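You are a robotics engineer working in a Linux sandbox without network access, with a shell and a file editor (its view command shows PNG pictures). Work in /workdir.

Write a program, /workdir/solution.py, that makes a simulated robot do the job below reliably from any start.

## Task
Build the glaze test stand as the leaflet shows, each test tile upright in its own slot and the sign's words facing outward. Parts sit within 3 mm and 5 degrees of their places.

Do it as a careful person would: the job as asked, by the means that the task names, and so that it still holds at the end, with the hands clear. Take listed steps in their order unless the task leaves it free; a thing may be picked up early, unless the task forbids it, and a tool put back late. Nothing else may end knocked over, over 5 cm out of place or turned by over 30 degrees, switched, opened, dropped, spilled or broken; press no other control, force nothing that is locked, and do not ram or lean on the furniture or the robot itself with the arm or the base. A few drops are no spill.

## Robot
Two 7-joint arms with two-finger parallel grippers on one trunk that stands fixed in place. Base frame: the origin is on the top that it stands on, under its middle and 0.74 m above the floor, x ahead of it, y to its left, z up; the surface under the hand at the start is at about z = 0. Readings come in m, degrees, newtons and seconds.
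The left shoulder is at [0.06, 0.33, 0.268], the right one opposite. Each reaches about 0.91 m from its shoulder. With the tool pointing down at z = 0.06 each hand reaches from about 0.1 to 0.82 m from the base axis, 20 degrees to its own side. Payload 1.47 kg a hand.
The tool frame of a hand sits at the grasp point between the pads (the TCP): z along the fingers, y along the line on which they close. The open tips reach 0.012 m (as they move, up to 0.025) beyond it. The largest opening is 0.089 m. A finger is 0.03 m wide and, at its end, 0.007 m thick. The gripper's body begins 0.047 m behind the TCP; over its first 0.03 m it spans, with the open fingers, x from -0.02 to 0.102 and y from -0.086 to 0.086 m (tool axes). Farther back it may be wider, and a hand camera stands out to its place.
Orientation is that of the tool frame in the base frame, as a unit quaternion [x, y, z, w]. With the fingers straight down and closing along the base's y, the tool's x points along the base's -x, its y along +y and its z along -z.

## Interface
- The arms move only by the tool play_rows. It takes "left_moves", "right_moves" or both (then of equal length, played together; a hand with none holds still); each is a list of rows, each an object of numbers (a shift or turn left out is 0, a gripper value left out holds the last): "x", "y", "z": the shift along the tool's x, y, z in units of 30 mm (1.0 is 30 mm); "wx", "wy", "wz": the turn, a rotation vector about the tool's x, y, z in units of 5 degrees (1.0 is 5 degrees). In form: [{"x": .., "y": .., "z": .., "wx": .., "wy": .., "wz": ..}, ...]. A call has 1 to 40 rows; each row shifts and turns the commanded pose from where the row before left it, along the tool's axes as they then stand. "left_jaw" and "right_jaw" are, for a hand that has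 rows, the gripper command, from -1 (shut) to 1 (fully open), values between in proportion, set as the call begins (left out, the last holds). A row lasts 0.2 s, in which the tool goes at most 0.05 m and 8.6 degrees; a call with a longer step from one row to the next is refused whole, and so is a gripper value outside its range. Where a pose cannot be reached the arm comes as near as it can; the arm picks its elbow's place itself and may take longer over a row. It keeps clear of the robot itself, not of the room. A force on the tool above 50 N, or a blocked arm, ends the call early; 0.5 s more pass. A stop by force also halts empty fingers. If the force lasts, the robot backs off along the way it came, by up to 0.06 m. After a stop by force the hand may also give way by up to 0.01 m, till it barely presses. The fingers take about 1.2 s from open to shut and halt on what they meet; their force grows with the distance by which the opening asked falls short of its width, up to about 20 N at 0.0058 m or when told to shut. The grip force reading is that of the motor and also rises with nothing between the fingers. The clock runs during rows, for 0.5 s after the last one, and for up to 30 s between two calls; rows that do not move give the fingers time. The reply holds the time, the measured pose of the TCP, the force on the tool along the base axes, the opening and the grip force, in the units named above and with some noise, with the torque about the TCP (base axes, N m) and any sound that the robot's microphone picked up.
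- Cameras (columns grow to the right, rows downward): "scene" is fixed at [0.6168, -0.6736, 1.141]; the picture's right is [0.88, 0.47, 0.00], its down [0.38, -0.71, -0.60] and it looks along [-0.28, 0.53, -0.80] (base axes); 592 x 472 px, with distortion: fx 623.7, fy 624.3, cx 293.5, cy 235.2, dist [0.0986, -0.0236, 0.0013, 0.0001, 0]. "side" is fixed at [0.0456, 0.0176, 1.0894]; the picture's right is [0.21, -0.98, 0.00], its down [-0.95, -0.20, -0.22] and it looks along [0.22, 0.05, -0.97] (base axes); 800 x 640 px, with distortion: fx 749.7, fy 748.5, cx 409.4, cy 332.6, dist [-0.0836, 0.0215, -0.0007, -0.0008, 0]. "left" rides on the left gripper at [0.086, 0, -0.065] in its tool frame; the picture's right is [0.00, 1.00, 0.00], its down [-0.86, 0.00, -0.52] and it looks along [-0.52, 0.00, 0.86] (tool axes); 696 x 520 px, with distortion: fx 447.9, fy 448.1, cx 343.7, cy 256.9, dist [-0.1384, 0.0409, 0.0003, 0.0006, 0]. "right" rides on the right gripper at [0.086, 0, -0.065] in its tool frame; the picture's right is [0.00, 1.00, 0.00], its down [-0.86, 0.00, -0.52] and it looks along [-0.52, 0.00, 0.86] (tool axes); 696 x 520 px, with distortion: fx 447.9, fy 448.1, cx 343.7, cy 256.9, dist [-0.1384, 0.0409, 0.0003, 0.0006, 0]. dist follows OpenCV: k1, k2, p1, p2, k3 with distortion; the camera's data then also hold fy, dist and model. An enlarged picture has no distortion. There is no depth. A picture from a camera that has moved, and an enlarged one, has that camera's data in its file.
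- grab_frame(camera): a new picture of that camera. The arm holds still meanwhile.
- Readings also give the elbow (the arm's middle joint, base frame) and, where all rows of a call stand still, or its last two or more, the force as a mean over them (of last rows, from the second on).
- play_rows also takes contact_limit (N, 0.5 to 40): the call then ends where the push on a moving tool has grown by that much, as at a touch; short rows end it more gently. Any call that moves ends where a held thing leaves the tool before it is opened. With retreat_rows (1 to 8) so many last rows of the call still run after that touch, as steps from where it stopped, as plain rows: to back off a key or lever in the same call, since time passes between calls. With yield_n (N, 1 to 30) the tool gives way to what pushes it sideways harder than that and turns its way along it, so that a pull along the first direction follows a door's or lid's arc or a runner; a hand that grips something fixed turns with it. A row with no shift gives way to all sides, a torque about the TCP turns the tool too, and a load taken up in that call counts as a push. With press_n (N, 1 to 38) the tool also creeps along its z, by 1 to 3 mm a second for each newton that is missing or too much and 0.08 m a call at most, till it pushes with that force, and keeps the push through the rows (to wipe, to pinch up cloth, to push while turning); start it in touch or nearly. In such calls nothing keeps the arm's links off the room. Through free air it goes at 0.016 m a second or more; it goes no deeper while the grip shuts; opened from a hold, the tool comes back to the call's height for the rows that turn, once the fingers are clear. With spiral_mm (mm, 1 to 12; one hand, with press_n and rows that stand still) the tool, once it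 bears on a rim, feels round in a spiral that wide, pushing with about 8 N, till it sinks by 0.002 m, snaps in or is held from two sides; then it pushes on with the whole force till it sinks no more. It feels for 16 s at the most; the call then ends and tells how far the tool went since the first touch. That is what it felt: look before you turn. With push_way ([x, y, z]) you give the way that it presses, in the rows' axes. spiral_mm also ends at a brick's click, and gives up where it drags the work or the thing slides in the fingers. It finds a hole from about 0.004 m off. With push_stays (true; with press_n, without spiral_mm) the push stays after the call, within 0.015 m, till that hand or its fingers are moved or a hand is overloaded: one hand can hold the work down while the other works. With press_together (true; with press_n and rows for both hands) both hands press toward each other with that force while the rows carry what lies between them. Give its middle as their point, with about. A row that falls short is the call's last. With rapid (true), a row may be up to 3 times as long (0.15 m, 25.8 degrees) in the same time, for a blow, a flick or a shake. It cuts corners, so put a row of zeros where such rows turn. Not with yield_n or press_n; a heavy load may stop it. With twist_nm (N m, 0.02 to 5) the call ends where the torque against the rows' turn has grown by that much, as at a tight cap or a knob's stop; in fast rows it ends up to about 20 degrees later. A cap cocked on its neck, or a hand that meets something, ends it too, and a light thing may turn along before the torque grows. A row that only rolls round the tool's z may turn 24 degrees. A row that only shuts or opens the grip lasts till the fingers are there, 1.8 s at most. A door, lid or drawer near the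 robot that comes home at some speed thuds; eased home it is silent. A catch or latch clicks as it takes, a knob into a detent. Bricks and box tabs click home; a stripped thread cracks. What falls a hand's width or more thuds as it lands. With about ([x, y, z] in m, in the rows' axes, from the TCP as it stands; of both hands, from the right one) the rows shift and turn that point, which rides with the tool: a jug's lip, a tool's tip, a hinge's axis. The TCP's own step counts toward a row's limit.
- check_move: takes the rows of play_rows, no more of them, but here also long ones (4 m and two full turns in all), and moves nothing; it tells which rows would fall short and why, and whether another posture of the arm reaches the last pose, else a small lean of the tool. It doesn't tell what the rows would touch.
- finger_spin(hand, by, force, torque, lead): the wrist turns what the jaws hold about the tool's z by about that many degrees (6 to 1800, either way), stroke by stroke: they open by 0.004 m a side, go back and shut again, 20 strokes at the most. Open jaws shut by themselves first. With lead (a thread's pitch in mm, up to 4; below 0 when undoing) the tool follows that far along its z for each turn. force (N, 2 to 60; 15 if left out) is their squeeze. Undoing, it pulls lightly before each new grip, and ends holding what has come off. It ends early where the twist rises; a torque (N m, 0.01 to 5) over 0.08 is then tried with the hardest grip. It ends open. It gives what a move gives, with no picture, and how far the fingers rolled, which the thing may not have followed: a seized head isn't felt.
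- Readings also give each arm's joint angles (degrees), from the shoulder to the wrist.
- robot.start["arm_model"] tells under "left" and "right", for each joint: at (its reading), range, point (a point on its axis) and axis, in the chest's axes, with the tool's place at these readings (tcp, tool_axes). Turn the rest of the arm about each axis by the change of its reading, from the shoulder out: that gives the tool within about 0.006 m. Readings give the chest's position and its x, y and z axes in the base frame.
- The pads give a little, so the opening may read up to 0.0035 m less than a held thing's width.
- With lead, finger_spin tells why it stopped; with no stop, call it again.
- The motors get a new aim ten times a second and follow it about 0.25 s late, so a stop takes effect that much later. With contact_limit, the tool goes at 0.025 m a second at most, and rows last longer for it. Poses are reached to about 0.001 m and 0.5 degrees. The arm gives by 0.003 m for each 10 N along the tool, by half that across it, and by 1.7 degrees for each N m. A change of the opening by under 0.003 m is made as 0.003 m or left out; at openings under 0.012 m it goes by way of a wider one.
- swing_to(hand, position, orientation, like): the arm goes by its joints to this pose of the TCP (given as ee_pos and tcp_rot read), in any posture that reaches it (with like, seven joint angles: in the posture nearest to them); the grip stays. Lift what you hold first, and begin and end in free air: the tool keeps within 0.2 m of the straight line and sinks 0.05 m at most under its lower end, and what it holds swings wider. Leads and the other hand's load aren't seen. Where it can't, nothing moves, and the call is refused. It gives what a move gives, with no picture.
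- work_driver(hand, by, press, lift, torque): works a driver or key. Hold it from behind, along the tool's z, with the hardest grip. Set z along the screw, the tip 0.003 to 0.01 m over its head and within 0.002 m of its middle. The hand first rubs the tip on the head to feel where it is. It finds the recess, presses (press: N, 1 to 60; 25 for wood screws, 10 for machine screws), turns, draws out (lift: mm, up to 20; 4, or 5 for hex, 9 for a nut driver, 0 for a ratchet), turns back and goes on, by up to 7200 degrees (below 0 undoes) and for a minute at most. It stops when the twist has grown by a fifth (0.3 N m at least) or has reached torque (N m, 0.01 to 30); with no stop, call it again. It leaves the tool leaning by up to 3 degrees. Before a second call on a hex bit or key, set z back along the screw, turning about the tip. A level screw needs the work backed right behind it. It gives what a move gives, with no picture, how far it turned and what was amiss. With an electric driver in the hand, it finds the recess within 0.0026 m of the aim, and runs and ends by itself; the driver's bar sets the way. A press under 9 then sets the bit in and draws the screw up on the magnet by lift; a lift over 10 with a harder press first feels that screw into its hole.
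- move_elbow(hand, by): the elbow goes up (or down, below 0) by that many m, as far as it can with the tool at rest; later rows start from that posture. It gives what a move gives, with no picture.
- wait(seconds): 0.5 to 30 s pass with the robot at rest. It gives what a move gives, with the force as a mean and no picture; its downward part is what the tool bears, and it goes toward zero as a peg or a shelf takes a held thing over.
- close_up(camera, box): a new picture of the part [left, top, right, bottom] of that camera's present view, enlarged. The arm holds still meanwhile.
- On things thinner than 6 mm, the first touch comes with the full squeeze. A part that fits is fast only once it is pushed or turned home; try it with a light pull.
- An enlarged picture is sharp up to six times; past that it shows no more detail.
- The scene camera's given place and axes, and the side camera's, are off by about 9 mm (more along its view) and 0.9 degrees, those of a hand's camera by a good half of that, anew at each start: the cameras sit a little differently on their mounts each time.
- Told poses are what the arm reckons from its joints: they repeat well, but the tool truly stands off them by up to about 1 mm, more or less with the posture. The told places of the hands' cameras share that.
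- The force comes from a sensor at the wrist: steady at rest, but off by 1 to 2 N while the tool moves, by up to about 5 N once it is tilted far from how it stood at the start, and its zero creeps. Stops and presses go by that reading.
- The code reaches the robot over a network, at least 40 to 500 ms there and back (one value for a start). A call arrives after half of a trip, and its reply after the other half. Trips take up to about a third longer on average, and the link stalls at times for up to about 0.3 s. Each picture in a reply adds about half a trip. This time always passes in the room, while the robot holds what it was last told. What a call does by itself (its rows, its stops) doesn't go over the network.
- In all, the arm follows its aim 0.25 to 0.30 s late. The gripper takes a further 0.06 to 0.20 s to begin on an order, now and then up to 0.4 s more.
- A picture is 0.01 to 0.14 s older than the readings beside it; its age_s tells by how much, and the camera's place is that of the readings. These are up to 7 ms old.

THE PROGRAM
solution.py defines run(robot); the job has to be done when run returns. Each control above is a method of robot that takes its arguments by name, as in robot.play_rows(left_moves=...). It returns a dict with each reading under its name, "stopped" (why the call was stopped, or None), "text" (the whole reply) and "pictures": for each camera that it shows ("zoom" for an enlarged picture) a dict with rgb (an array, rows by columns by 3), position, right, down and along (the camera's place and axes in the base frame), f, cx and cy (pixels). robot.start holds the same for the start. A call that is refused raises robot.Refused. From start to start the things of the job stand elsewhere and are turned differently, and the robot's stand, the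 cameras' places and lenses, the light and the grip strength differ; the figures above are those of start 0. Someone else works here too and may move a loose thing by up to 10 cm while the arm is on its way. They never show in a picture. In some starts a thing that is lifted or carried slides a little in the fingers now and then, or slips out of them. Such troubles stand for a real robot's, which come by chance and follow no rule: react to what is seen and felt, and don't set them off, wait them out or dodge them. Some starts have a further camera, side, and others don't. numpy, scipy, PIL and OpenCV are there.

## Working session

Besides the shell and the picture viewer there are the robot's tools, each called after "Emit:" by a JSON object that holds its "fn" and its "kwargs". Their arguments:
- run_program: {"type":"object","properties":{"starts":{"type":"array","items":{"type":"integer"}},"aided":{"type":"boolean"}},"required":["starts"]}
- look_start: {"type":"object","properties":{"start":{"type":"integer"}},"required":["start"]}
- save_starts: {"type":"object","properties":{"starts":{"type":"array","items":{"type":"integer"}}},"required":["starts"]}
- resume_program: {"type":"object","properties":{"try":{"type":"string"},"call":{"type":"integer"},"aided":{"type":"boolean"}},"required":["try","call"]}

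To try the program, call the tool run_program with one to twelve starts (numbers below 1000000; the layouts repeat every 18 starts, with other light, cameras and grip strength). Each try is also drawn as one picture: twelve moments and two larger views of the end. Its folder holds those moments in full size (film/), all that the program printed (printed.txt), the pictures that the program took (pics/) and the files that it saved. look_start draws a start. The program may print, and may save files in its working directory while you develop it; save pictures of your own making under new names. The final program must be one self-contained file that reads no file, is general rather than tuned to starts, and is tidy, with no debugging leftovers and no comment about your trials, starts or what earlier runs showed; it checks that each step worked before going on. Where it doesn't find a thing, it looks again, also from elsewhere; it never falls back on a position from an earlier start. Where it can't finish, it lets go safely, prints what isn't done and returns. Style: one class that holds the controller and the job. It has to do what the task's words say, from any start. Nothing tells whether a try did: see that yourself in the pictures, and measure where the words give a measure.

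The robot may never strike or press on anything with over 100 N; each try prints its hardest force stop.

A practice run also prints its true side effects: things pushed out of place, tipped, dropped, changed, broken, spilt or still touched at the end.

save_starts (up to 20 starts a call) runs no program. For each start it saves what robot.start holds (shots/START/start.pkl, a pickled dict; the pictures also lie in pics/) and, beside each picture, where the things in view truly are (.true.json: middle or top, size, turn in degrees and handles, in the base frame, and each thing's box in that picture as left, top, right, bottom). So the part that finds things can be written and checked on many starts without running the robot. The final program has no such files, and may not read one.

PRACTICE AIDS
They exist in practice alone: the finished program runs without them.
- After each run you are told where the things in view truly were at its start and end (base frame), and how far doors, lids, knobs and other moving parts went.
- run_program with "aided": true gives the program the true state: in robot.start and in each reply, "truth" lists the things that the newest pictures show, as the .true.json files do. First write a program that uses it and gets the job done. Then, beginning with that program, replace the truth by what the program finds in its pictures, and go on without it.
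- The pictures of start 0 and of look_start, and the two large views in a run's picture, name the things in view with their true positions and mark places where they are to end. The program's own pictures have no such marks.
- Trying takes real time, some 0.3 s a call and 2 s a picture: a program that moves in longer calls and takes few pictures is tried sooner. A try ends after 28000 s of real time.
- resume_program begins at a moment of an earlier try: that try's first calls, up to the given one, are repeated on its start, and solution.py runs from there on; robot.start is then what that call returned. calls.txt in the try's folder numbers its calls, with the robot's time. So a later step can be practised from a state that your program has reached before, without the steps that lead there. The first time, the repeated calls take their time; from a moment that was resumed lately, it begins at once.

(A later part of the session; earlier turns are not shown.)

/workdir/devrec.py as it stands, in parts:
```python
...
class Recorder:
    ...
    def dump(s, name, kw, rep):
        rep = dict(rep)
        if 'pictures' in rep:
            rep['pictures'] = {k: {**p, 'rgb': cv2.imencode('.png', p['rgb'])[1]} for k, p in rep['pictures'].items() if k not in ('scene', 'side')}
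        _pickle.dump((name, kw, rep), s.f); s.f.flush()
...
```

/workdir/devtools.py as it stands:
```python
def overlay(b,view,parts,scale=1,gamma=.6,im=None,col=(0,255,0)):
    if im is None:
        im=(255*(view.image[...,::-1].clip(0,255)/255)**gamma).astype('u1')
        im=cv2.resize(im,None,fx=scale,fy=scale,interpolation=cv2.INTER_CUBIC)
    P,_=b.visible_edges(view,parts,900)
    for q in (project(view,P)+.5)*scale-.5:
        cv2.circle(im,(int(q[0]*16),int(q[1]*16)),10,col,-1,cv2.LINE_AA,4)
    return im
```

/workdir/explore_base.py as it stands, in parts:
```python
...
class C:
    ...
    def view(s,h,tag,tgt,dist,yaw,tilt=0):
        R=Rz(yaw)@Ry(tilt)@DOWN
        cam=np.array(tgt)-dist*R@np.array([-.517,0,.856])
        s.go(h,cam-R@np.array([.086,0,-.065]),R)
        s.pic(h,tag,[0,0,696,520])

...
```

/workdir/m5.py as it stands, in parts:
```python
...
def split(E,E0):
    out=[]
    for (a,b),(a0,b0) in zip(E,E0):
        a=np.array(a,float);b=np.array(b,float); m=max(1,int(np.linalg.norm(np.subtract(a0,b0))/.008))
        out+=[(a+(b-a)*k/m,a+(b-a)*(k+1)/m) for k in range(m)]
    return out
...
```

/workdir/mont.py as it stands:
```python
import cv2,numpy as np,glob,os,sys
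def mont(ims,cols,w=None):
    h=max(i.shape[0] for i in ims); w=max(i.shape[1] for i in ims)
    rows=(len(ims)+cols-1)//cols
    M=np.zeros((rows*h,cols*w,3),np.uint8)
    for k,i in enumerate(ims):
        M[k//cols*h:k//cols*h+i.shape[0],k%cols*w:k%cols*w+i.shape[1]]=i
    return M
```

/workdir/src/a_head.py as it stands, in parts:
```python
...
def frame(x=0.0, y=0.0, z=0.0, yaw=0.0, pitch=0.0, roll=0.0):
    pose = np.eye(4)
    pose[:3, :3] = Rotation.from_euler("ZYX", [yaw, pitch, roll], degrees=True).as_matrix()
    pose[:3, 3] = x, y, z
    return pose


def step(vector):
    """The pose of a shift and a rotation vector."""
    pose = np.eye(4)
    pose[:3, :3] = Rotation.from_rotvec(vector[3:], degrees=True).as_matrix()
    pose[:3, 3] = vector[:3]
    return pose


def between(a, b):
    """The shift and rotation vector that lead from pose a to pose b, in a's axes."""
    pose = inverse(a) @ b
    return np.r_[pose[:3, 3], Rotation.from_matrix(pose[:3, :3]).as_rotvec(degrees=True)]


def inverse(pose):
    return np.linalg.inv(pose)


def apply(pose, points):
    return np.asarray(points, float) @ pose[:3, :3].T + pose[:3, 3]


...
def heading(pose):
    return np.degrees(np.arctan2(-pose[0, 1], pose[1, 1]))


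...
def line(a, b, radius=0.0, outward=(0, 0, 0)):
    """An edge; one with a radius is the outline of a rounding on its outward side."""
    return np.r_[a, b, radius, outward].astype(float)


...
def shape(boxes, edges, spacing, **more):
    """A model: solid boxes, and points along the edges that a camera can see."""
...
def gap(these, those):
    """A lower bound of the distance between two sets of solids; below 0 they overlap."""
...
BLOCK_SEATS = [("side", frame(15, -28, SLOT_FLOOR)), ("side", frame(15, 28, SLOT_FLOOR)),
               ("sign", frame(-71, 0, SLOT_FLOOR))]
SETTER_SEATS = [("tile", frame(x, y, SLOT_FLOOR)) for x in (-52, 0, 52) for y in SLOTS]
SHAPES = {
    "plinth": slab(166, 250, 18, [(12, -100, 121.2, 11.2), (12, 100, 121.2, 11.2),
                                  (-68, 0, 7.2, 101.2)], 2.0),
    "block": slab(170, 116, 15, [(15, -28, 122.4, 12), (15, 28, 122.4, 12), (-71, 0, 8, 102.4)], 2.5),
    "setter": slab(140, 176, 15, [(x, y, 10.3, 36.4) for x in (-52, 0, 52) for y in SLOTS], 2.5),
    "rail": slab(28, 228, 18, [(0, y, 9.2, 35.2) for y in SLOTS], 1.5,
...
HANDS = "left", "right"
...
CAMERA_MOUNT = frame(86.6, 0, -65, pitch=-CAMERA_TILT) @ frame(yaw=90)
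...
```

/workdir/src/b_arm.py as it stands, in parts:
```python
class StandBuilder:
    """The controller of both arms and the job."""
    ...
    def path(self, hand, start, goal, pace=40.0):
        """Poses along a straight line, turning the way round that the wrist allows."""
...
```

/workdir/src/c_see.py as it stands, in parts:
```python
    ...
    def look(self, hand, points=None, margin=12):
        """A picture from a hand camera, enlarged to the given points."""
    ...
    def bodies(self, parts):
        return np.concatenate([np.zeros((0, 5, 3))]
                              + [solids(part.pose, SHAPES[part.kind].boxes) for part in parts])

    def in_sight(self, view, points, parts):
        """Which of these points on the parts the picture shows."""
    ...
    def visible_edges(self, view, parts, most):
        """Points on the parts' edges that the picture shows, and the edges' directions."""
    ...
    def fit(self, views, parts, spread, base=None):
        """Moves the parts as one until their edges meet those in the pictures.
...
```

Emit:
{"fn": "run_program", "kwargs": {"starts": [21,22,26,28,34,35]}}

```text
start 21: the program ran to its end; ended at 42 s after 26 calls; force stops 0; side effects: none; picture: runs/008_start21/film.png
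truly, at the start (base frame, m): stepped side middle [0.338, 0.162, 0.057], turned -72.0 degrees; stepped side middle [0.355, 0.108, 0.057], turned -72.0 degrees; title sign middle [0.264, 0.109, 0.024], turned -72.0 degrees; slotted rail middle [0.39, 0.416, 0.009], turned -157.0 degrees; red test tile middle [0.24, -0.406, 0.034], turned -63.0 degrees; orange test tile middle [0.261, -0.331, 0.034], turned -63.0 degrees; yellow test tile middle [0.194, -0.43, 0.034], turned -63.0 degrees; slotted rail middle [0.203, 0.259, 0.009], turned 0.0 degrees; green test tile middle [0.22, -0.481, 0.034], turned -63.0 degrees; white test tile middle [0.313, -0.435, 0.034], turned -63.0 degrees; blue test tile middle [0.214, -0.354, 0.034], turned -63.0 degrees; slotted rail middle [0.318, 0.314, 0.009], turned -3.0 degrees; purple test tile middle [0.287, -0.383, 0.034], turned -63.0 degrees; pink test tile middle [0.266, -0.458, 0.034], turned -63.0 degrees; black test tile middle [0.168, -0.378, 0.034], turned -63.0 degrees; parts block middle [0.332, 0.131, 0.008], turned -72.0 degrees
truly, at the end (base frame, m): stepped side middle [0.338, 0.162, 0.057], turned -72.0 degrees; stepped side middle [0.355, 0.108, 0.057], turned -72.0 degrees; title sign middle [0.264, 0.109, 0.024], turned -72.0 degrees; slotted rail middle [0.39, 0.416, 0.009], turned -157.0 degrees; red test tile middle [0.24, -0.406, 0.034], turned -63.0 degrees; orange test tile middle [0.261, -0.331, 0.034], turned -63.0 degrees; yellow test tile middle [0.194, -0.43, 0.034], turned -63.0 degrees; slotted rail middle [0.203, 0.259, 0.009], turned 0.0 degrees; green test tile middle [0.22, -0.481, 0.034], turned -63.0 degrees; white test tile middle [0.313, -0.435, 0.034], turned -63.0 degrees; blue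 test tile middle [0.214, -0.354, 0.034], turned -63.0 degrees; slotted rail middle [0.318, 0.314, 0.009], turned -3.0 degrees; purple test tile middle [0.287, -0.383, 0.034], turned -63.0 degrees; pink test tile middle [0.266, -0.458, 0.034], turned -63.0 degrees; black test tile middle [0.168, -0.378, 0.034], turned -63.0 degrees; leaflet middle [0.554, -0.252, 0.133], turned -90.0 degrees
left 0.93 [ 0.41  2.49  0.66 -0.05  0.01  0.25] [ -0.4 -45.6   0.3 127.8   0.1  82.9  -0.1]
right 0.87 [ 5.2  -0.63  5.24  0.3  -0.01 -0.18] [ 21.9 -41.6   0.7 125.5  -5.3  82.4  22.7]

start 22: the program ran to its end; ended at 47 s after 26 calls; force stops 0; side effects: none; picture: runs/008_start22/film.png
truly, at the start (base frame, m): stepped side middle [0.385, 0.269, 0.057], turned -111.0 degrees; stepped side middle [0.366, 0.217, 0.057], turned -111.0 degrees; title sign middle [0.295, 0.273, 0.024], turned -111.0 degrees; slotted rail middle [0.181, 0.12, 0.009], turned -85.0 degrees; red test tile middle [0.305, -0.26, 0.034], turned -105.0 degrees; orange test tile middle [0.37, -0.218, 0.034], turned -105.0 degrees; yellow test tile middle [0.254, -0.247, 0.034], turned -105.0 degrees; slotted rail middle [0.403, 0.388, 0.009], turned 13.0 degrees; green test tile middle [0.239, -0.303, 0.034], turned -105.0 degrees; white test tile middle [0.34, -0.33, 0.034], turned -105.0 degrees; blue test tile middle [0.32, -0.204, 0.034], turned -105.0 degrees; slotted rail middle [0.396, 0.533, 0.009], turned 43.0 degrees; purple test tile middle [0.355, -0.274, 0.034], turned -105.0 degrees; pink test tile middle [0.29, -0.316, 0.034], turned -105.0 degrees; black test tile middle [0.269, -0.191, 0.034], turned -105.0 degrees; slate plinth middle [0.32, 0.02, 0.009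], turned -90.0 degrees
truly, at the end (base frame, m): stepped side middle [0.385, 0.269, 0.057], turned -111.0 degrees; stepped side middle [0.366, 0.217, 0.057], turned -111.0 degrees; title sign middle [0.295, 0.273, 0.024], turned -111.0 degrees; slotted rail middle [0.181, 0.12, 0.009], turned -85.0 degrees; red test tile middle [0.305, -0.26, 0.034], turned -105.0 degrees; orange test tile middle [0.37, -0.218, 0.034], turned -105.0 degrees; yellow test tile middle [0.254, -0.247, 0.034], turned -105.0 degrees; slotted rail middle [0.403, 0.388, 0.009], turned 13.0 degrees; green test tile middle [0.239, -0.303, 0.034], turned -105.0 degrees; white test tile middle [0.34, -0.33, 0.034], turned -105.0 degrees; blue test tile middle [0.32, -0.204, 0.034], turned -105.0 degrees; slotted rail middle [0.396, 0.533, 0.009], turned 43.0 degrees; purple test tile middle [0.355, -0.274, 0.034], turned -105.0 degrees; pink test tile middle [0.29, -0.316, 0.034], turned -105.0 degrees; black test tile middle [0.269, -0.191, 0.034], turned -105.0 degrees; tile setter middle [0.305, -0.26, 0.008], turned -105.0 degrees
left 0.91 [ 1.04 -2.98 -5.09  0.17  0.05 -0.11] [  0.1 -45.4  -0.2 127.6   0.   83.1  -0.2]
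right 0.90 [  1.63   3.06 -10.73   0.22  -0.41   0.13] [ 22.  -41.8   0.8 125.6  -5.3  82.5  22.6]

start 26: the program ran to its end; ended at 46 s after 26 calls; force stops 0; side effects: none; picture: runs/008_start26/film.png
truly, at the start (base frame, m): stepped side middle [0.391, 0.266, 0.057], turned -101.0 degrees; stepped side middle [0.381, 0.212, 0.057], turned -101.0 degrees; title sign middle [0.302, 0.256, 0.024], turned -101.0 degrees; slotted rail middle [0.397, 0.384, 0.009], turned -2.0 degrees; red test tile middle [0.267, -0.261, 0.034], turned -95.0 degrees; orange test tile middle [0.323, -0.208, 0.034], turned -95.0 degrees; yellow test tile middle [0.215, -0.257, 0.034], turned -95.0 degrees; slotted rail middle [0.252, 0.539, 0.009], turned 10.0 degrees; green test tile middle [0.21, -0.315, 0.034], turned -95.0 degrees; white test tile middle [0.314, -0.323, 0.034], turned -95.0 degrees; blue test tile middle [0.272, -0.204, 0.034], turned -95.0 degrees; slotted rail middle [0.292, 0.466, 0.009], turned 4.0 degrees; purple test tile middle [0.319, -0.266, 0.034], turned -95.0 degrees; pink test tile middle [0.262, -0.319, 0.034], turned -95.0 degrees; black test tile middle [0.22, -0.199, 0.034], turned -95.0 degrees; parts block middle [0.371, 0.242, 0.008], turned -101.0 degrees
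truly, at the end (base frame, m): stepped side middle [0.391, 0.266, 0.057], turned -101.0 degrees; stepped side middle [0.381, 0.212, 0.057], turned -101.0 degrees; title sign middle [0.302, 0.256, 0.024], turned -101.0 degrees; slotted rail middle [0.397, 0.384, 0.009], turned -2.0 degrees; red test tile middle [0.267, -0.261, 0.034], turned -95.0 degrees; orange test tile middle [0.323, -0.208, 0.034], turned -95.0 degrees; yellow test tile middle [0.215, -0.257, 0.034], turned -95.0 degrees; slotted rail middle [0.252, 0.539, 0.009], turned 10.0 degrees; green test tile middle [0.21, -0.315, 0.034], turned -95.0 degrees; white test tile middle [0.314, -0.323, 0.034], turned -95.0 degrees; blue test tile middle [0.272, -0.204, 0.034], turned -95.0 degrees; slotted rail middle [0.292, 0.466, 0.009], turned 4.0 degrees; purple test tile middle [0.319, -0.266, 0.034], turned -95.0 degrees; pink test tile middle [0.262, -0.319, 0.034], turned -95.0 degrees; black test tile middle [0.22, -0.199, 0.034], turned -95.0 degrees; parts block middle [0.371, 0.242, 0.008], turned -101.0 degrees
left 0.96 [-0.36 -0.1   3.69  0.22 -0.01 -0.7 ] [ -0.3 -45.9   0.3 128.1   0.2  82.6  -0.1]
right 0.15 [ 0. -0.  0. -0. -0.  0.] [ 21.5 -41.7   1.1 125.6  -5.   82.3  22.5]

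start 28: the program ran to its end; ended at 48 s after 26 calls; force stops 0; side effects: none; picture: runs/008_start28/film.png
truly, at the start (base frame, m): stepped side middle [0.435, 0.151, 0.057], turned -88.0 degrees; stepped side middle [0.436, 0.095, 0.057], turned -88.0 degrees; title sign middle [0.349, 0.12, 0.024], turned -88.0 degrees; slotted rail middle [0.241, 0.227, 0.009], turned 3.0 degrees; red test tile middle [0.266, -0.322, 0.034], turned -91.0 degrees; orange test tile middle [0.319, -0.266, 0.034], turned -91.0 degrees; yellow test tile middle [0.214, -0.321, 0.034], turned -91.0 degrees; slotted rail middle [0.287, 0.285, 0.009], turned 0.0 degrees; green test tile middle [0.212, -0.379, 0.034], turned -91.0 degrees; white test tile middle [0.316, -0.382, 0.034], turned -91.0 degrees; blue test tile middle [0.267, -0.264, 0.034], turned -91.0 degrees; slotted rail middle [0.298, 0.431, 0.009], turned -58.0 degrees; purple test tile middle [0.318, -0.324, 0.034], turned -91.0 degrees; pink test tile middle [0.264, -0.38, 0.034], turned -91.0 degrees; black test tile middle [0.215, -0.263, 0.034], turned -91.0 degrees; parts block middle [0.42, 0.122, 0.008], turned -88.0 degrees
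truly, at the end (base frame, m): stepped side middle [0.435, 0.151, 0.057], turned -88.0 degrees; stepped side middle [0.436, 0.095, 0.057], turned -88.0 degrees; title sign middle [0.349, 0.12, 0.024], turned -88.0 degrees; slotted rail middle [0.241, 0.227, 0.009], turned 3.0 degrees; red test tile middle [0.266, -0.322, 0.034], turned -91.0 degrees; orange test tile middle [0.319, -0.266, 0.034], turned -91.0 degrees; yellow test tile middle [0.214, -0.321, 0.034], turned -91.0 degrees; slotted rail middle [0.287, 0.285, 0.009], turned 0.0 degrees; green test tile middle [0.212, -0.379, 0.034], turned -91.0 degrees; white test tile middle [0.316, -0.382, 0.034], turned -91.0 degrees; blue test tile middle [0.267, -0.264, 0.034], turned -91.0 degrees; slotted rail middle [0.298, 0.431, 0.009], turned -58.0 degrees; purple test tile middle [0.318, -0.324, 0.034], turned -91.0 degrees; pink test tile middle [0.264, -0.38, 0.034], turned -91.0 degrees; black test tile middle [0.215, -0.263, 0.034], turned -91.0 degrees; tile setter middle [0.266, -0.322, 0.008], turned -91.0 degrees
left 0.95 [ 0.26 -1.96 -4.62  0.14 -0.19 -0.22] [ -0.4 -45.7   0.1 127.9   0.2  82.8  -0.3]
right 0.92 [-1.47 -1.12  3.22 -0.2   0.07  0.  ] [ 22.1 -41.8   0.6 125.7  -5.3  82.2  22.8]

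start 34: the program ran to its end; ended at 52 s after 26 calls; force stops 0; side effects: none; picture: runs/008_start34/film.png
truly, at the start (base frame, m): stepped side middle [0.278, 0.118, 0.057], turned -86.0 degrees; stepped side middle [0.282, 0.062, 0.057], turned -86.0 degrees; title sign middle [0.194, 0.085, 0.024], turned -86.0 degrees; slotted rail middle [0.331, 0.194, 0.009], turned -3.0 degrees; red test tile middle [0.265, -0.424, 0.034], turned -126.0 degrees; orange test tile middle [0.341, -0.408, 0.034], turned -126.0 degrees; yellow test tile middle [0.223, -0.394, 0.034], turned -126.0 degrees; slotted rail middle [0.383, 0.251, 0.009], turned -1.0 degrees; green test tile middle [0.189, -0.441, 0.034], turned -126.0 degrees; white test tile middle [0.273, -0.502, 0.034], turned -126.0 degrees; blue test tile middle [0.299, -0.377, 0.034], turned -126.0 degrees; slotted rail middle [0.272, 0.352, 0.009], turned 153.0 degrees; purple test tile middle [0.307, -0.455, 0.034], turned -126.0 degrees; pink test tile middle [0.231, -0.471, 0.034], turned -126.0 degrees; black test tile middle [0.257, -0.347, 0.034], turned -126.0 degrees; leaflet middle [0.544, -0.146, 0.133], turned -81.0 degrees
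truly, at the end (base frame, m): stepped side middle [0.278, 0.118, 0.057], turned -86.0 degrees; stepped side middle [0.282, 0.062, 0.057], turned -86.0 degrees; title sign middle [0.194, 0.085, 0.024], turned -86.0 degrees; slotted rail middle [0.331, 0.194, 0.009], turned -3.0 degrees; red test tile middle [0.265, -0.424, 0.034], turned -126.0 degrees; orange test tile middle [0.341, -0.408, 0.034], turned -126.0 degrees; yellow test tile middle [0.223, -0.394, 0.034], turned -126.0 degrees; slotted rail middle [0.383, 0.251, 0.009], turned -1.0 degrees; green test tile middle [0.189, -0.441, 0.034], turned -126.0 degrees; white test tile middle [0.273, -0.502, 0.034], turned -126.0 degrees; blue test tile middle [0.299, -0.377, 0.034], turned -126.0 degrees; slotted rail middle [0.272, 0.352, 0.009], turned 153.0 degrees; purple test tile middle [0.307, -0.455, 0.034], turned -126.0 degrees; pink test tile middle [0.231, -0.471, 0.034], turned -126.0 degrees; black test tile middle [0.257, -0.347, 0.034], turned -126.0 degrees; leaflet middle [0.544, -0.146, 0.133], turned -81.0 degrees
left 0.94 [ 1.95  4.03 -3.5   0.34  0.16 -0.01] [ -0.6 -45.4   0.1 127.7   0.6  82.9  -0.5]
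right 0.86 [-7.47  2.15  4.15  0.07  0.14 -0.61] [ 21.9 -41.9   0.7 125.7  -5.2  82.   22.7]

start 35: the program ran to its end; ended at 53 s after 26 calls; force stops 0; side effects: none; picture: runs/008_start35/film.png
truly, at the start (base frame, m): stepped side middle [0.323, 0.174, 0.057], turned -123.0 degrees; stepped side middle [0.292, 0.128, 0.057], turned -123.0 degrees; title sign middle [0.236, 0.199, 0.024], turned -123.0 degrees; slotted rail middle [0.299, 0.46, 0.009], turned -177.0 degrees; red test tile middle [0.265, -0.368, 0.034], turned -120.0 degrees; orange test tile middle [0.339, -0.343, 0.034], turned -120.0 degrees; yellow test tile middle [0.22, -0.342, 0.034], turned -120.0 degrees; slotted rail middle [0.355, 0.299, 0.009], turned -1.0 degrees; green test tile middle [0.191, -0.392, 0.034], turned -120.0 degrees; white test tile middle [0.281, -0.444, 0.034], turned -120.0 degrees; blue test tile middle [0.294, -0.317, 0.034], turned -120.0 degrees; slotted rail middle [0.402, 0.392, 0.009], turned 175.0 degrees; purple test tile middle [0.31, -0.393, 0.034], turned -120.0 degrees; pink test tile middle [0.236, -0.418, 0.034], turned -120.0 degrees; black test tile middle [0.249, -0.291, 0.034], turned -120.0 degrees; leaflet middle [0.613, -0.156, 0.133], turned -93.0 degrees
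truly, at the end (base frame, m): stepped side middle [0.323, 0.174, 0.057], turned -123.0 degrees; stepped side middle [0.292, 0.128, 0.057], turned -123.0 degrees; title sign middle [0.236, 0.199, 0.024], turned -123.0 degrees; slotted rail middle [0.299, 0.46, 0.009], turned -177.0 degrees; red test tile middle [0.265, -0.368, 0.034], turned -120.0 degrees; orange test tile middle [0.339, -0.343, 0.034], turned -120.0 degrees; yellow test tile middle [0.22, -0.342, 0.034], turned -120.0 degrees; slotted rail middle [0.355, 0.299, 0.009], turned -1.0 degrees; green test tile middle [0.191, -0.392, 0.034], turned -120.0 degrees; white test tile middle [0.281, -0.444, 0.034], turned -120.0 degrees; blue test tile middle [0.294, -0.317, 0.034], turned -120.0 degrees; slotted rail middle [0.402, 0.392, 0.009], turned 175.0 degrees; purple test tile middle [0.31, -0.393, 0.034], turned -120.0 degrees; pink test tile middle [0.236, -0.418, 0.034], turned -120.0 degrees; black test tile middle [0.249, -0.291, 0.034], turned -120.0 degrees; leaflet middle [0.613, -0.156, 0.133], turned -93.0 degrees
left 0.91 [ 2.29 -0.04  0.46 -0.34 -0.11 -0.19] [ -0.2 -45.7   0.1 127.8   0.1  82.8   0.1]
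right 0.91 [ 1.46  0.8  -0.25  0.17 -0.06  0.3 ] [ 22.  -41.8   0.7 125.6  -5.2  82.3  22.6]
```

```bash
cd /workdir; cat > off.py <<'E'
import pickle,time,glob,json,sys,numpy as np,cv2
from mont import mont
np.set_printoptions(suppress=True,precision=2,linewidth=200)
def source(names=('a_head','b_arm','c_see','d_find','e_job')):
    import os
    return ''.join(open(f'/workdir/src/{n}.py').read() for n in names if os.path.exists(f'/workdir/src/{n}.py'))
def load(d):
    out=[]
    with open(d+'/rec.pkl','rb') as f:
        while True:
            try: out.append(pickle.load(f))
            except EOFError: break
    return out
def decode(rep):
    rep=dict(rep)
    if 'pictures' in rep: rep['pictures']={k:{**p,'rgb':cv2.imdecode(p['rgb'],1)} for k,p in rep['pictures'].items()}
    return rep
class Tape:
    class Refused(Exception): pass
    def __init__(s,d): s.L=load(d); s.start=decode(s.L[0][2]); s.pics=[k for k,l in enumerate(s.L) if l[0]=='close_up']; s.queue=[]
    def close_up(s,camera,box): return decode(s.L[s.queue.pop(0)][2])
    def at(s,b,*ks):
        s.queue=list(ks); b.reply=[l[2] for l in s.L[:ks[0]] if 'left_ee_pos' in l[2]][-1]
def truth(start):
    T={}
    for f in glob.glob(f'/workdir/shots/{start%18}/pics/*.true.json'):
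        for t in json.load(open(f))['things']: T[(t['name'],tuple(t['centre']))]=t
    return list(T.values())
E
python3 - <<'E'
from off import *
ims=[];fi=[]
for d in sorted(glob.glob('runs/008_*')):
    t=Tape(d); P=[decode(t.L[k][2])['pictures']['zoom']['rgb'][...,::-1] for k in t.pics]
    ims+=[P[2],P[5]]; fi+=[cv2.resize(P[k],(232,172)) for k in(0,1,3,4)]
A=cv2.resize(mont(ims,4),None,fx=2/3,fy=2/3,interpolation=cv2.INTER_AREA); B=mont(fi,8)
cv2.imwrite('v/a.png',np.vstack([A,B[:,:A.shape[1]]]))
E
```

```text
(no output)
```

View /workdir/v/a.png

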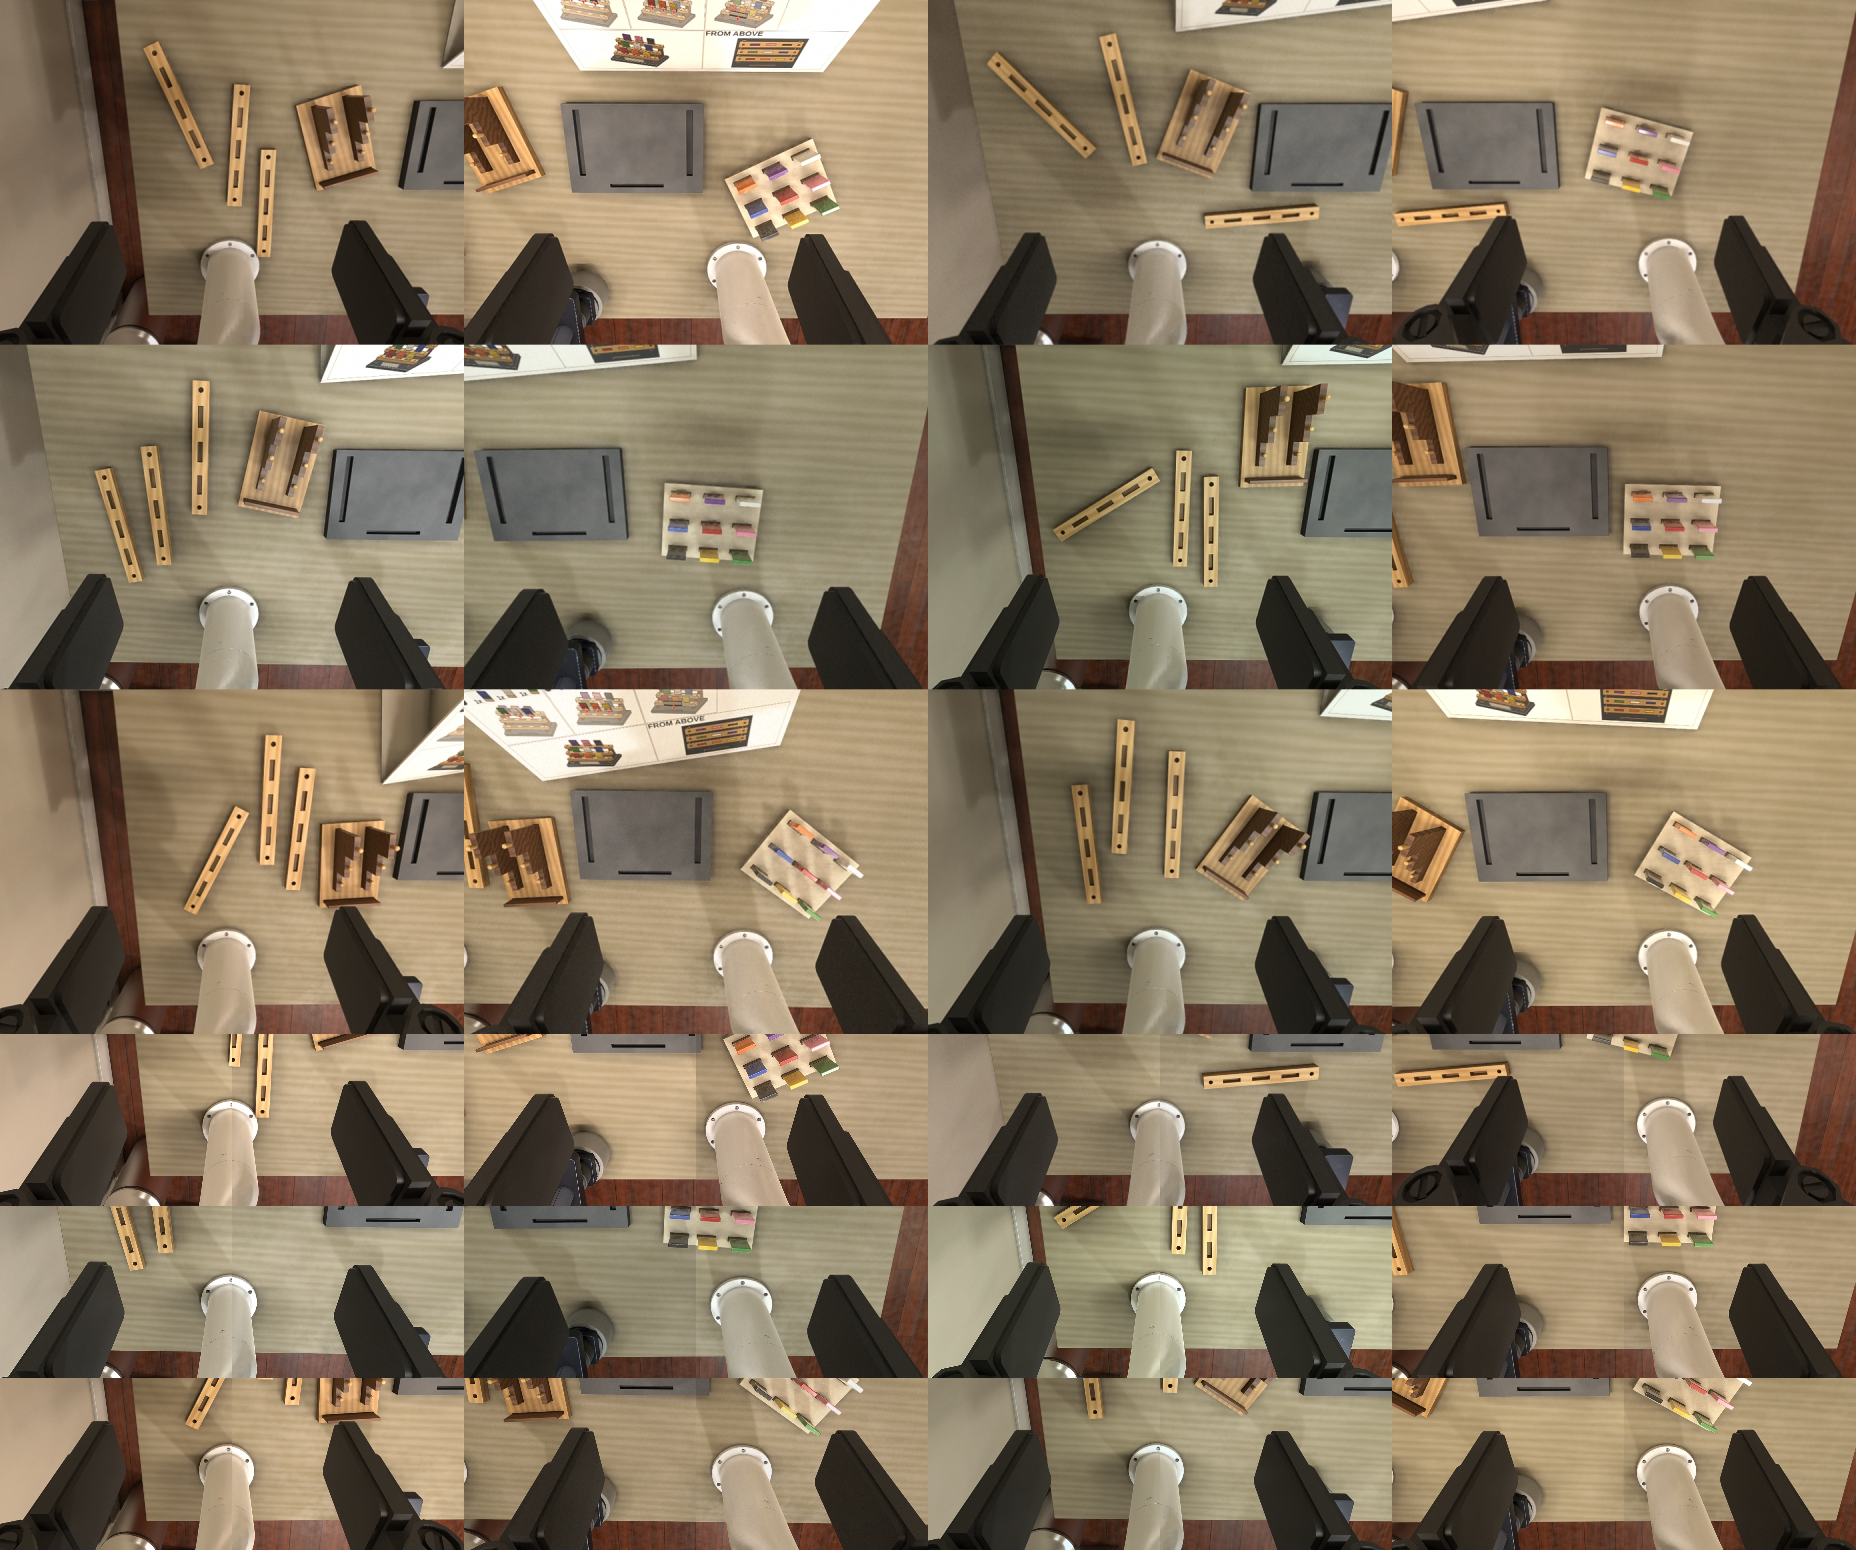

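```bash
cd /workdir; cat > t_cal4.py <<'E'
from off import *
exec(source()); exec(open('devtools.py').read())
from scipy.optimize import least_squares
OUT=[]
for d in sorted(glob.glob('runs/008_*')):
    t=Tape(d); b=StandBuilder(t); st=int(d.split('start')[1])
    pl=[x for x in truth(st) if 'plinth' in x['name']][0]
    for h,fi,vi in(('left',(0,1),(2,6,7,8)),('right',(3,4),(5,9,10,11))):
        t.at(b,*[t.pics[k] for k in fi]); V=[b.look(h) for _ in fi]
        best=(0,None)
        for v in V: v.pose=CAMERA_MOUNT; v.hands=v.hands[:0]
        for z in(0,8,-8,16,-16):
            F=Record(kind='fingers',pose=CAMERA_MOUNT@frame(z=-z)@inverse(CAMERA_MOUNT)); s=b.fit(V,[F],(4,4,4,.6,.6,.6),CAMERA_MOUNT); s=b.fit(V,[F],(1,1,1,.6,.6,.6),CAMERA_MOUNT)
            if s>best[0]: best=s,F.pose
        b.mount[h]=inverse(best[1])@CAMERA_MOUNT
        obs=[]
        for k in vi:
            t.at(b,t.pics[k]); v=b.look(h); p=Record(kind='plinth',pose=frame(pl['centre'][0]*1e3,pl['centre'][1]*1e3,0,pl['yaw']+90))
            s=b.fit([v],[p],(4,4,0,0,0,1))
            if s>.5:
                P,_=b.visible_edges(v,[p],60); obs.append((v.tool,P,apply(inverse(v.pose),P),p.pose))
        def res(z):
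            r=[]
            for tool,P,Q,pp in obs:
                W=apply(frame(z[3],z[4],0,z[5])@inverse(pp),P); q=apply(inverse(tool@step(np.r_[0,0,0,z[:3]])@b.mount[h]),W)
                r.append((400*(q[:,:2]/q[:,2:]-Q[:,:2]/Q[:,2:])).ravel())
            return np.r_[np.concatenate(r),z[2]*30]
        s=least_squares(res,[0,0,0,*obs[-1][3][:2,3],0])
        print(st,h,'%.2f'%best[0],between(CAMERA_MOUNT,b.mount[h]),len(obs),'corr',s.x[:3],'plinth',s.x[3:],pl['centre'][:2],pl['yaw'],'rms %.2f'%s.fun.std())
        OUT.append((V,step(np.r_[0,0,0,s.x[:3]])@b.mount[h],b.mount[h]))
pickle.dump(OUT,open('v/cal_all.pkl','wb'))
E
python3 t_cal4.py
```

```text
Traceback (most recent call last):
  File "/workdir/t_cal4.py", line 7, in <module>
    pl=[x for x in truth(st) if 'plinth' in x['name']][0]
       ~~~~~~~~~~~~~~~~~~~~~~~~~~~~~~~~~~~~~~~~~~~~~~~^^^
IndexError: list index out of range
```

```bash
cd /workdir; cat > src/d_find.py <<'E'
    # Finding things

    def add(self, kind, name, on=None, seat=None):
        pose = np.eye(4) if on is None else on.pose @ seat
        part = Record(kind=kind, name=name, pose=pose, on=on, known=False, hand=None, grip=None)
        self.parts.append(part)
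        return part

    def with_load(self, part):
        """A part and all that stands on it."""
        return [part] + [top for p in self.parts if p.on is part for top in self.with_load(p)]

    def relocate(self, parts, pose):
        change = pose @ inverse(parts[0].pose)
        for part in parts:
            part.pose = change @ part.pose

    def likely_places(self, view, kind, count):
        """Where on the table the edges of a flat part's top match the picture best."""
        top, cell, half = SHAPES[kind].top, 2.0, 230
        eye, along = view.pose[:3, 3], view.pose[:3, 2]
        middle = eye + along * (top[0, 2] - eye[2]) / along[2]
        extent = (np.abs(top[:, :2]).max(0) / cell).astype(int) + 2
        kernels = np.zeros((2, *(2 * extent[::-1] + 1)), np.float32)
        for edge in top:
            a, b = (tuple(int(v) for v in np.round(end / cell + extent)) for end in (edge[:2], edge[3:5]))
            cv2.line(kernels[int(a[1] == b[1])], a, b, 1.0)
        kernels /= kernels.sum((1, 2), keepdims=True) + kernels.sum() / 2
        lens = np.array([[view.f, 0, view.centre[0]], [0, view.f, view.centre[1]], [0, 0, 1]])
        cells = np.array([[cell, 0, -cell * half], [0, cell, -cell * half], [0, 0, 0], [0, 0, 1]])
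        found = []
        for yaw in range(0, 180, 3):
            plane = frame(*middle, yaw)
            flat = cv2.warpPerspective(view.image, lens @ (inverse(view.pose) @ plane)[:3] @ cells,
                                       (2 * half, 2 * half), flags=cv2.INTER_LINEAR | cv2.WARP_INVERSE_MAP,
                                       borderMode=cv2.BORDER_REPLICATE)
            floor = (0.4 * (cv2.blur(flat, (3, 3)).mean(2) + 40)) ** 2
            slopes = [(cv2.Sobel(flat, -1, 1 - k, k) ** 2).sum(2) for k in (0, 1)]
            marks = [slopes[k] / (slopes[k] + 4 * slopes[1 - k] + floor) for k in (0, 1)]
            match = sum(cv2.filter2D(mark, -1, kernel) for mark, kernel in zip(marks, kernels))
            for _ in range(3):
                _, score, _, (i, j) = cv2.minMaxLoc(match)
                found.append((score, plane @ frame((i - half) * cell, (j - half) * cell, -middle[2])))
                cv2.circle(match, (i, j), 6, 0.0, -1)
        places = []
        for _, pose in sorted(found, key=lambda item: -item[0]):
            offsets = [between(pose, other) for other in places]
            if all(np.linalg.norm(o[:2]) > 10 or abs((o[5] + 90) % 180 - 90) > 7 for o in offsets):
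                places.append(pose)
                if len(places) == count:
                    break
        return places

    def find(self, view, part, places):
        """Tries a part and its load at these places on the table and keeps the best match."""
        group, before = self.with_load(part), part.pose
        for member in group:
            member.known = False
        others = self.bodies([p for p in self.parts if p.known and p.hand is None])
        best = 0.0, before
        for place, turn in itertools.product(places, (0,) if part.kind in ("rail", "setter") else (0, 180)):
            self.relocate(group, place @ frame(yaw=turn))
            if gap(self.bodies([part]), others) < -5:
                continue
            share = self.fit([view], group, (3, 3, 0, 0, 0, 2))
            share *= self.in_sight(view, apply(part.pose, SHAPES[part.kind].top[:, :3]), [part]).mean() ** 0.5
            if share > best[0]:
                best = share, part.pose
        found = best[0] > 0.5
        self.relocate(group, best[1] if found else before)
        for member in group:
            member.known = found
        return best[0]

E
cat > t_find.py <<'E'
from off import *
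exec(source()); exec(open('devtools.py').read())
from scipy.optimize import least_squares
def calib(b,t,h,fi):
    t.at(b,*[t.pics[k] for k in fi]); V=[b.look(h) for _ in fi]; best=(0,None)
    for v in V: v.pose=CAMERA_MOUNT; v.hands=v.hands[:0]
    for z in(0,8,-8,16,-16):
        F=Record(kind='fingers',pose=CAMERA_MOUNT@frame(z=-z)@inverse(CAMERA_MOUNT)); s=b.fit(V,[F],(4,4,4,.6,.6,.6),CAMERA_MOUNT); s=b.fit(V,[F],(1,1,1,.6,.6,.6),CAMERA_MOUNT)
        if s>best[0]: best=s,F.pose
    b.mount[h]=inverse(best[1])@CAMERA_MOUNT
    return V,best[0]
ims=[];OUT=[]
for d in sorted(glob.glob('runs/008_*')):
    t=Tape(d); b=StandBuilder(t); st=int(d.split('start')[1])
    FV={h:calib(b,t,h,fi) for h,fi in(('left',(0,1)),('right',(3,4)))}
    V={}
    for h,k in(('left',2),('right',5)): t.at(b,t.pics[k]); V[h]=b.look(h)
    pl=b.add('plinth','plinth'); bl=b.add('block','block'); se=b.add('setter','setter')
    for k,s in BLOCK_SEATS: b.add(k,k,bl,s)
    for k,s in SETTER_SEATS: b.add(k,k,se,s)
    R=[b.add('rail','rail') for _ in range(4)]
    t0=time.time()
    for p in [pl,bl,se]+R:
        out=[]
        for h in (('right','left') if p.kind in('plinth','setter') else ('left','right')):
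            if p.kind!='rail' or p is R[0] or h=='right': places=b.likely_places(V[h],p.kind,14 if p.kind=='rail' else 4)
            if p is R[0] and h=='left': RP=places
            if p.kind=='rail' and h=='left': places=RP
            s=b.find(V[h],p,places); out.append(round(s,2))
            if p.known: break
        print(st,p.kind,out,p.pose[:2,3],round(heading(p.pose),1),end=' | ')
    print(time.time()-t0)
    for h in HANDS: ims.append(overlay(b,V[h],[p for p in b.parts if p.known],gamma=1))
    pose0=pl.pose; b.parts=[]
    for h,vi in(('left',(2,6,7,8)),('right',(5,9,10,11))):
        obs=[]
        for k in vi:
            t.at(b,t.pics[k]); v=b.look(h); p=Record(kind='plinth',pose=pose0)
            s=b.fit([v],[p],(4,4,0,0,0,1))
            if s>.5:
                P,_=b.visible_edges(v,[p],60); obs.append((v.tool,P,apply(inverse(v.pose),P),p.pose))
        def res(z):
            r=[]
            for tool,P,Q,pp in obs:
                W=apply(frame(z[3],z[4],0,z[5])@inverse(pp),P); q=apply(inverse(tool@step(np.r_[0,0,0,z[:3]])@b.mount[h]),W)
                r.append((400*(q[:,:2]/q[:,2:]-Q[:,:2]/Q[:,2:])).ravel())
            return np.r_[np.concatenate(r),z[2]*30]
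        s=least_squares(res,[0,0,0,*obs[-1][3][:2,3],0])
        print('   ',h,'%.2f'%FV[h][1],between(CAMERA_MOUNT,b.mount[h]),len(obs),'corr',s.x[:3],'plinth',s.x[3:],'rms %.2f'%s.fun.std())
        OUT.append((FV[h][0],step(np.r_[0,0,0,s.x[:3]])@b.mount[h],b.mount[h]))
pickle.dump(OUT,open('v/cal_all.pkl','wb'))
cv2.imwrite('v/a.png',cv2.resize(mont(ims,4),None,fx=2/3,fy=2/3,interpolation=cv2.INTER_AREA))
E
python3 t_find.py
```

```text
21 plinth [np.float64(0.86)] [ 321.02 -128.16] -0.1 | 21 block [np.float64(0.81)] [331.59 131.16] 17.5 | 21 setter [np.float64(0.78)] [ 241.46 -404.24] 26.5 | 21 rail [np.float64(0.97)] [317.29 315.21] 86.6 | 21 rail [np.float64(0.81)] [202.57 259.24] 89.6 | 21 rail [np.float64(0.78)] [389.65 417.  ] 112.9 | 21 rail [np.float64(0.14), np.float64(0.23)] [0. 0.] -0.0 | 17.42806100845337
    left 0.93 [ 0.41  2.49  0.65 -0.05  0.01  0.25] 4 corr [ 0.    0.03 -0.06] plinth [ 320.1  -129.52    0.06] rms 0.19
    right 0.86 [ 5.21 -0.61  5.23  0.32 -0.02 -0.18] 4 corr [-0.23 -0.22 -0.05] plinth [ 319.23 -129.97   -0.12] rms 0.24
22 plinth [np.float64(0.85)] [322.19  19.56] -0.1 | 22 block [np.float64(0.6)] [370.08 243.96] -20.5 | 22 setter [np.float64(0.66)] [ 306.71 -260.57] 165.1 | 22 rail [np.float64(0.87)] [184.4  118.14] 5.4 | 22 rail [np.float64(0.87)] [398.98 530.95] 133.4 | 22 rail [np.float64(0.84)] [406.06 386.37] 102.8 | 22 rail [np.float64(0.16), np.float64(0.14)] [-0.  0.] -0.0 | 16.69489073753357
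    left 0.91 [ 1.04 -2.97 -5.09  0.18  0.06 -0.11] 4 corr [ 0.07 -0.49  0.01] plinth [319.58  18.8    0.09] rms 0.25
    right 0.90 [  1.69   3.11 -10.75   0.24  -0.43   0.13] 4 corr [-0.16 -0.29  0.02] plinth [320.57  18.44  -0.12] rms 0.16
26 plinth [np.float64(0.88)] [318.35  21.41] 0.1 | 26 block [np.float64(0.86)] [372.86 241.73] -11.2 | 26 setter [np.float64(0.72)] [ 266.08 -260.45] 175.3 | 26 rail [np.float64(0.9)] [293.3  466.49] 93.9 | 26 rail [np.float64(0.89)] [253.41 538.95] 100.5 | 26 rail [np.float64(0.88)] [398.17 383.97] 88.1 | 26 rail [np.float64(0.24), np.float64(0.26)] [-0. -0.] 0.0 | 17.977692127227783
    left 0.96 [-0.38 -0.1   3.69  0.22  0.   -0.7 ] 4 corr [ 0.04 -0.06  0.03] plinth [320.91  19.65   0.08] rms 0.18
    right 0.83 [ 3.34 -0.74 16.8   0.38 -0.47  0.4 ] 4 corr [-0.18  0.05  0.04] plinth [319.37  20.08   0.02] rms 0.18
28 plinth [np.float64(0.8)] [320.45 -79.27] -0.0 | 28 block [np.float64(0.89)] [423.08 122.87] 1.7 | 28 setter [np.float64(0.73)] [ 266.99 -321.38] -1.4 | 28 rail [np.float64(0.89)] [300.98 431.39] 31.8 | 28 rail [np.float64(0.89)] [289.56 285.69] 89.5 | 28 rail [np.float64(0.87)] [243.8  228.12] 92.8 | 28 rail [np.float64(0.14), np.float64(0.23)] [-0.  0.] -0.0 | 17.600463390350342
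    left 0.95 [ 0.26 -1.96 -4.62  0.14 -0.19 -0.22] 4 corr [ 0.03 -0.4   0.  ] plinth [319.95 -79.27   0.  ] rms 0.17
    right 0.92 [-1.49 -1.13  3.23 -0.21  0.07  0.  ] 4 corr [-0.16 -0.17  0.04] plinth [319.71 -80.05  -0.07] rms 0.20
34 plinth [np.float64(0.83)] [ 322.35 -130.58] -0.0 | 34 block [np.float64(0.83)] [265.07  88.77] 3.6 | 34 setter [np.float64(0.74)] [ 267.85 -425.22] 144.3 | 34 rail [np.float64(0.93)] [330.53 193.6 ] 87.3 | 34 rail [np.float64(0.93)] [271.14 352.15] 63.3 | 34 rail [np.float64(0.79)] [382.83 251.02] 89.5 | 34 rail [np.float64(0.26), np.float64(0.24)] [0. 0.] 0.0 | 18.78618311882019
    left 0.94 [ 1.95  4.07 -3.51  0.37  0.16 -0.01] 4 corr [-0.03 -0.01 -0.01] plinth [ 319.44 -130.79    0.03] rms 0.14
    right 0.86 [-7.54  2.17  4.15  0.08  0.17 -0.62] 4 corr [-0.01 -0.2   0.01] plinth [ 321.02 -130.34    0.02] rms 0.16
35 plinth [np.float64(0.85)] [320.89 -79.33] 0.1 | 35 block [np.float64(0.9)] [295.2  158.58] -33.5 | 35 setter [np.float64(0.75)] [ 266.87 -366.97] 150.1 | 35 rail [np.float64(0.95)] [354.83 297.94] 88.9 | 35 rail [np.float64(0.85)] [402.44 390.85] 85.0 | 35 rail [np.float64(0.8)] [298.86 459.31] 93.3 | 35 rail [np.float64(0.21), np.float64(0.24)] [0. 0.] -0.0 | 17.20386815071106
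    left 0.91 [ 2.3  -0.06  0.47 -0.35 -0.12 -0.18] 4 corr [ 0.03 -0.2  -0.02] plinth [318.76 -80.33   0.05] rms 0.23
    right 0.91 [ 1.48  0.82 -0.26  0.18 -0.06  0.3 ] 4 corr [-0.13 -0.13  0.01] plinth [320.19 -80.07   0.01] rms 0.18
```

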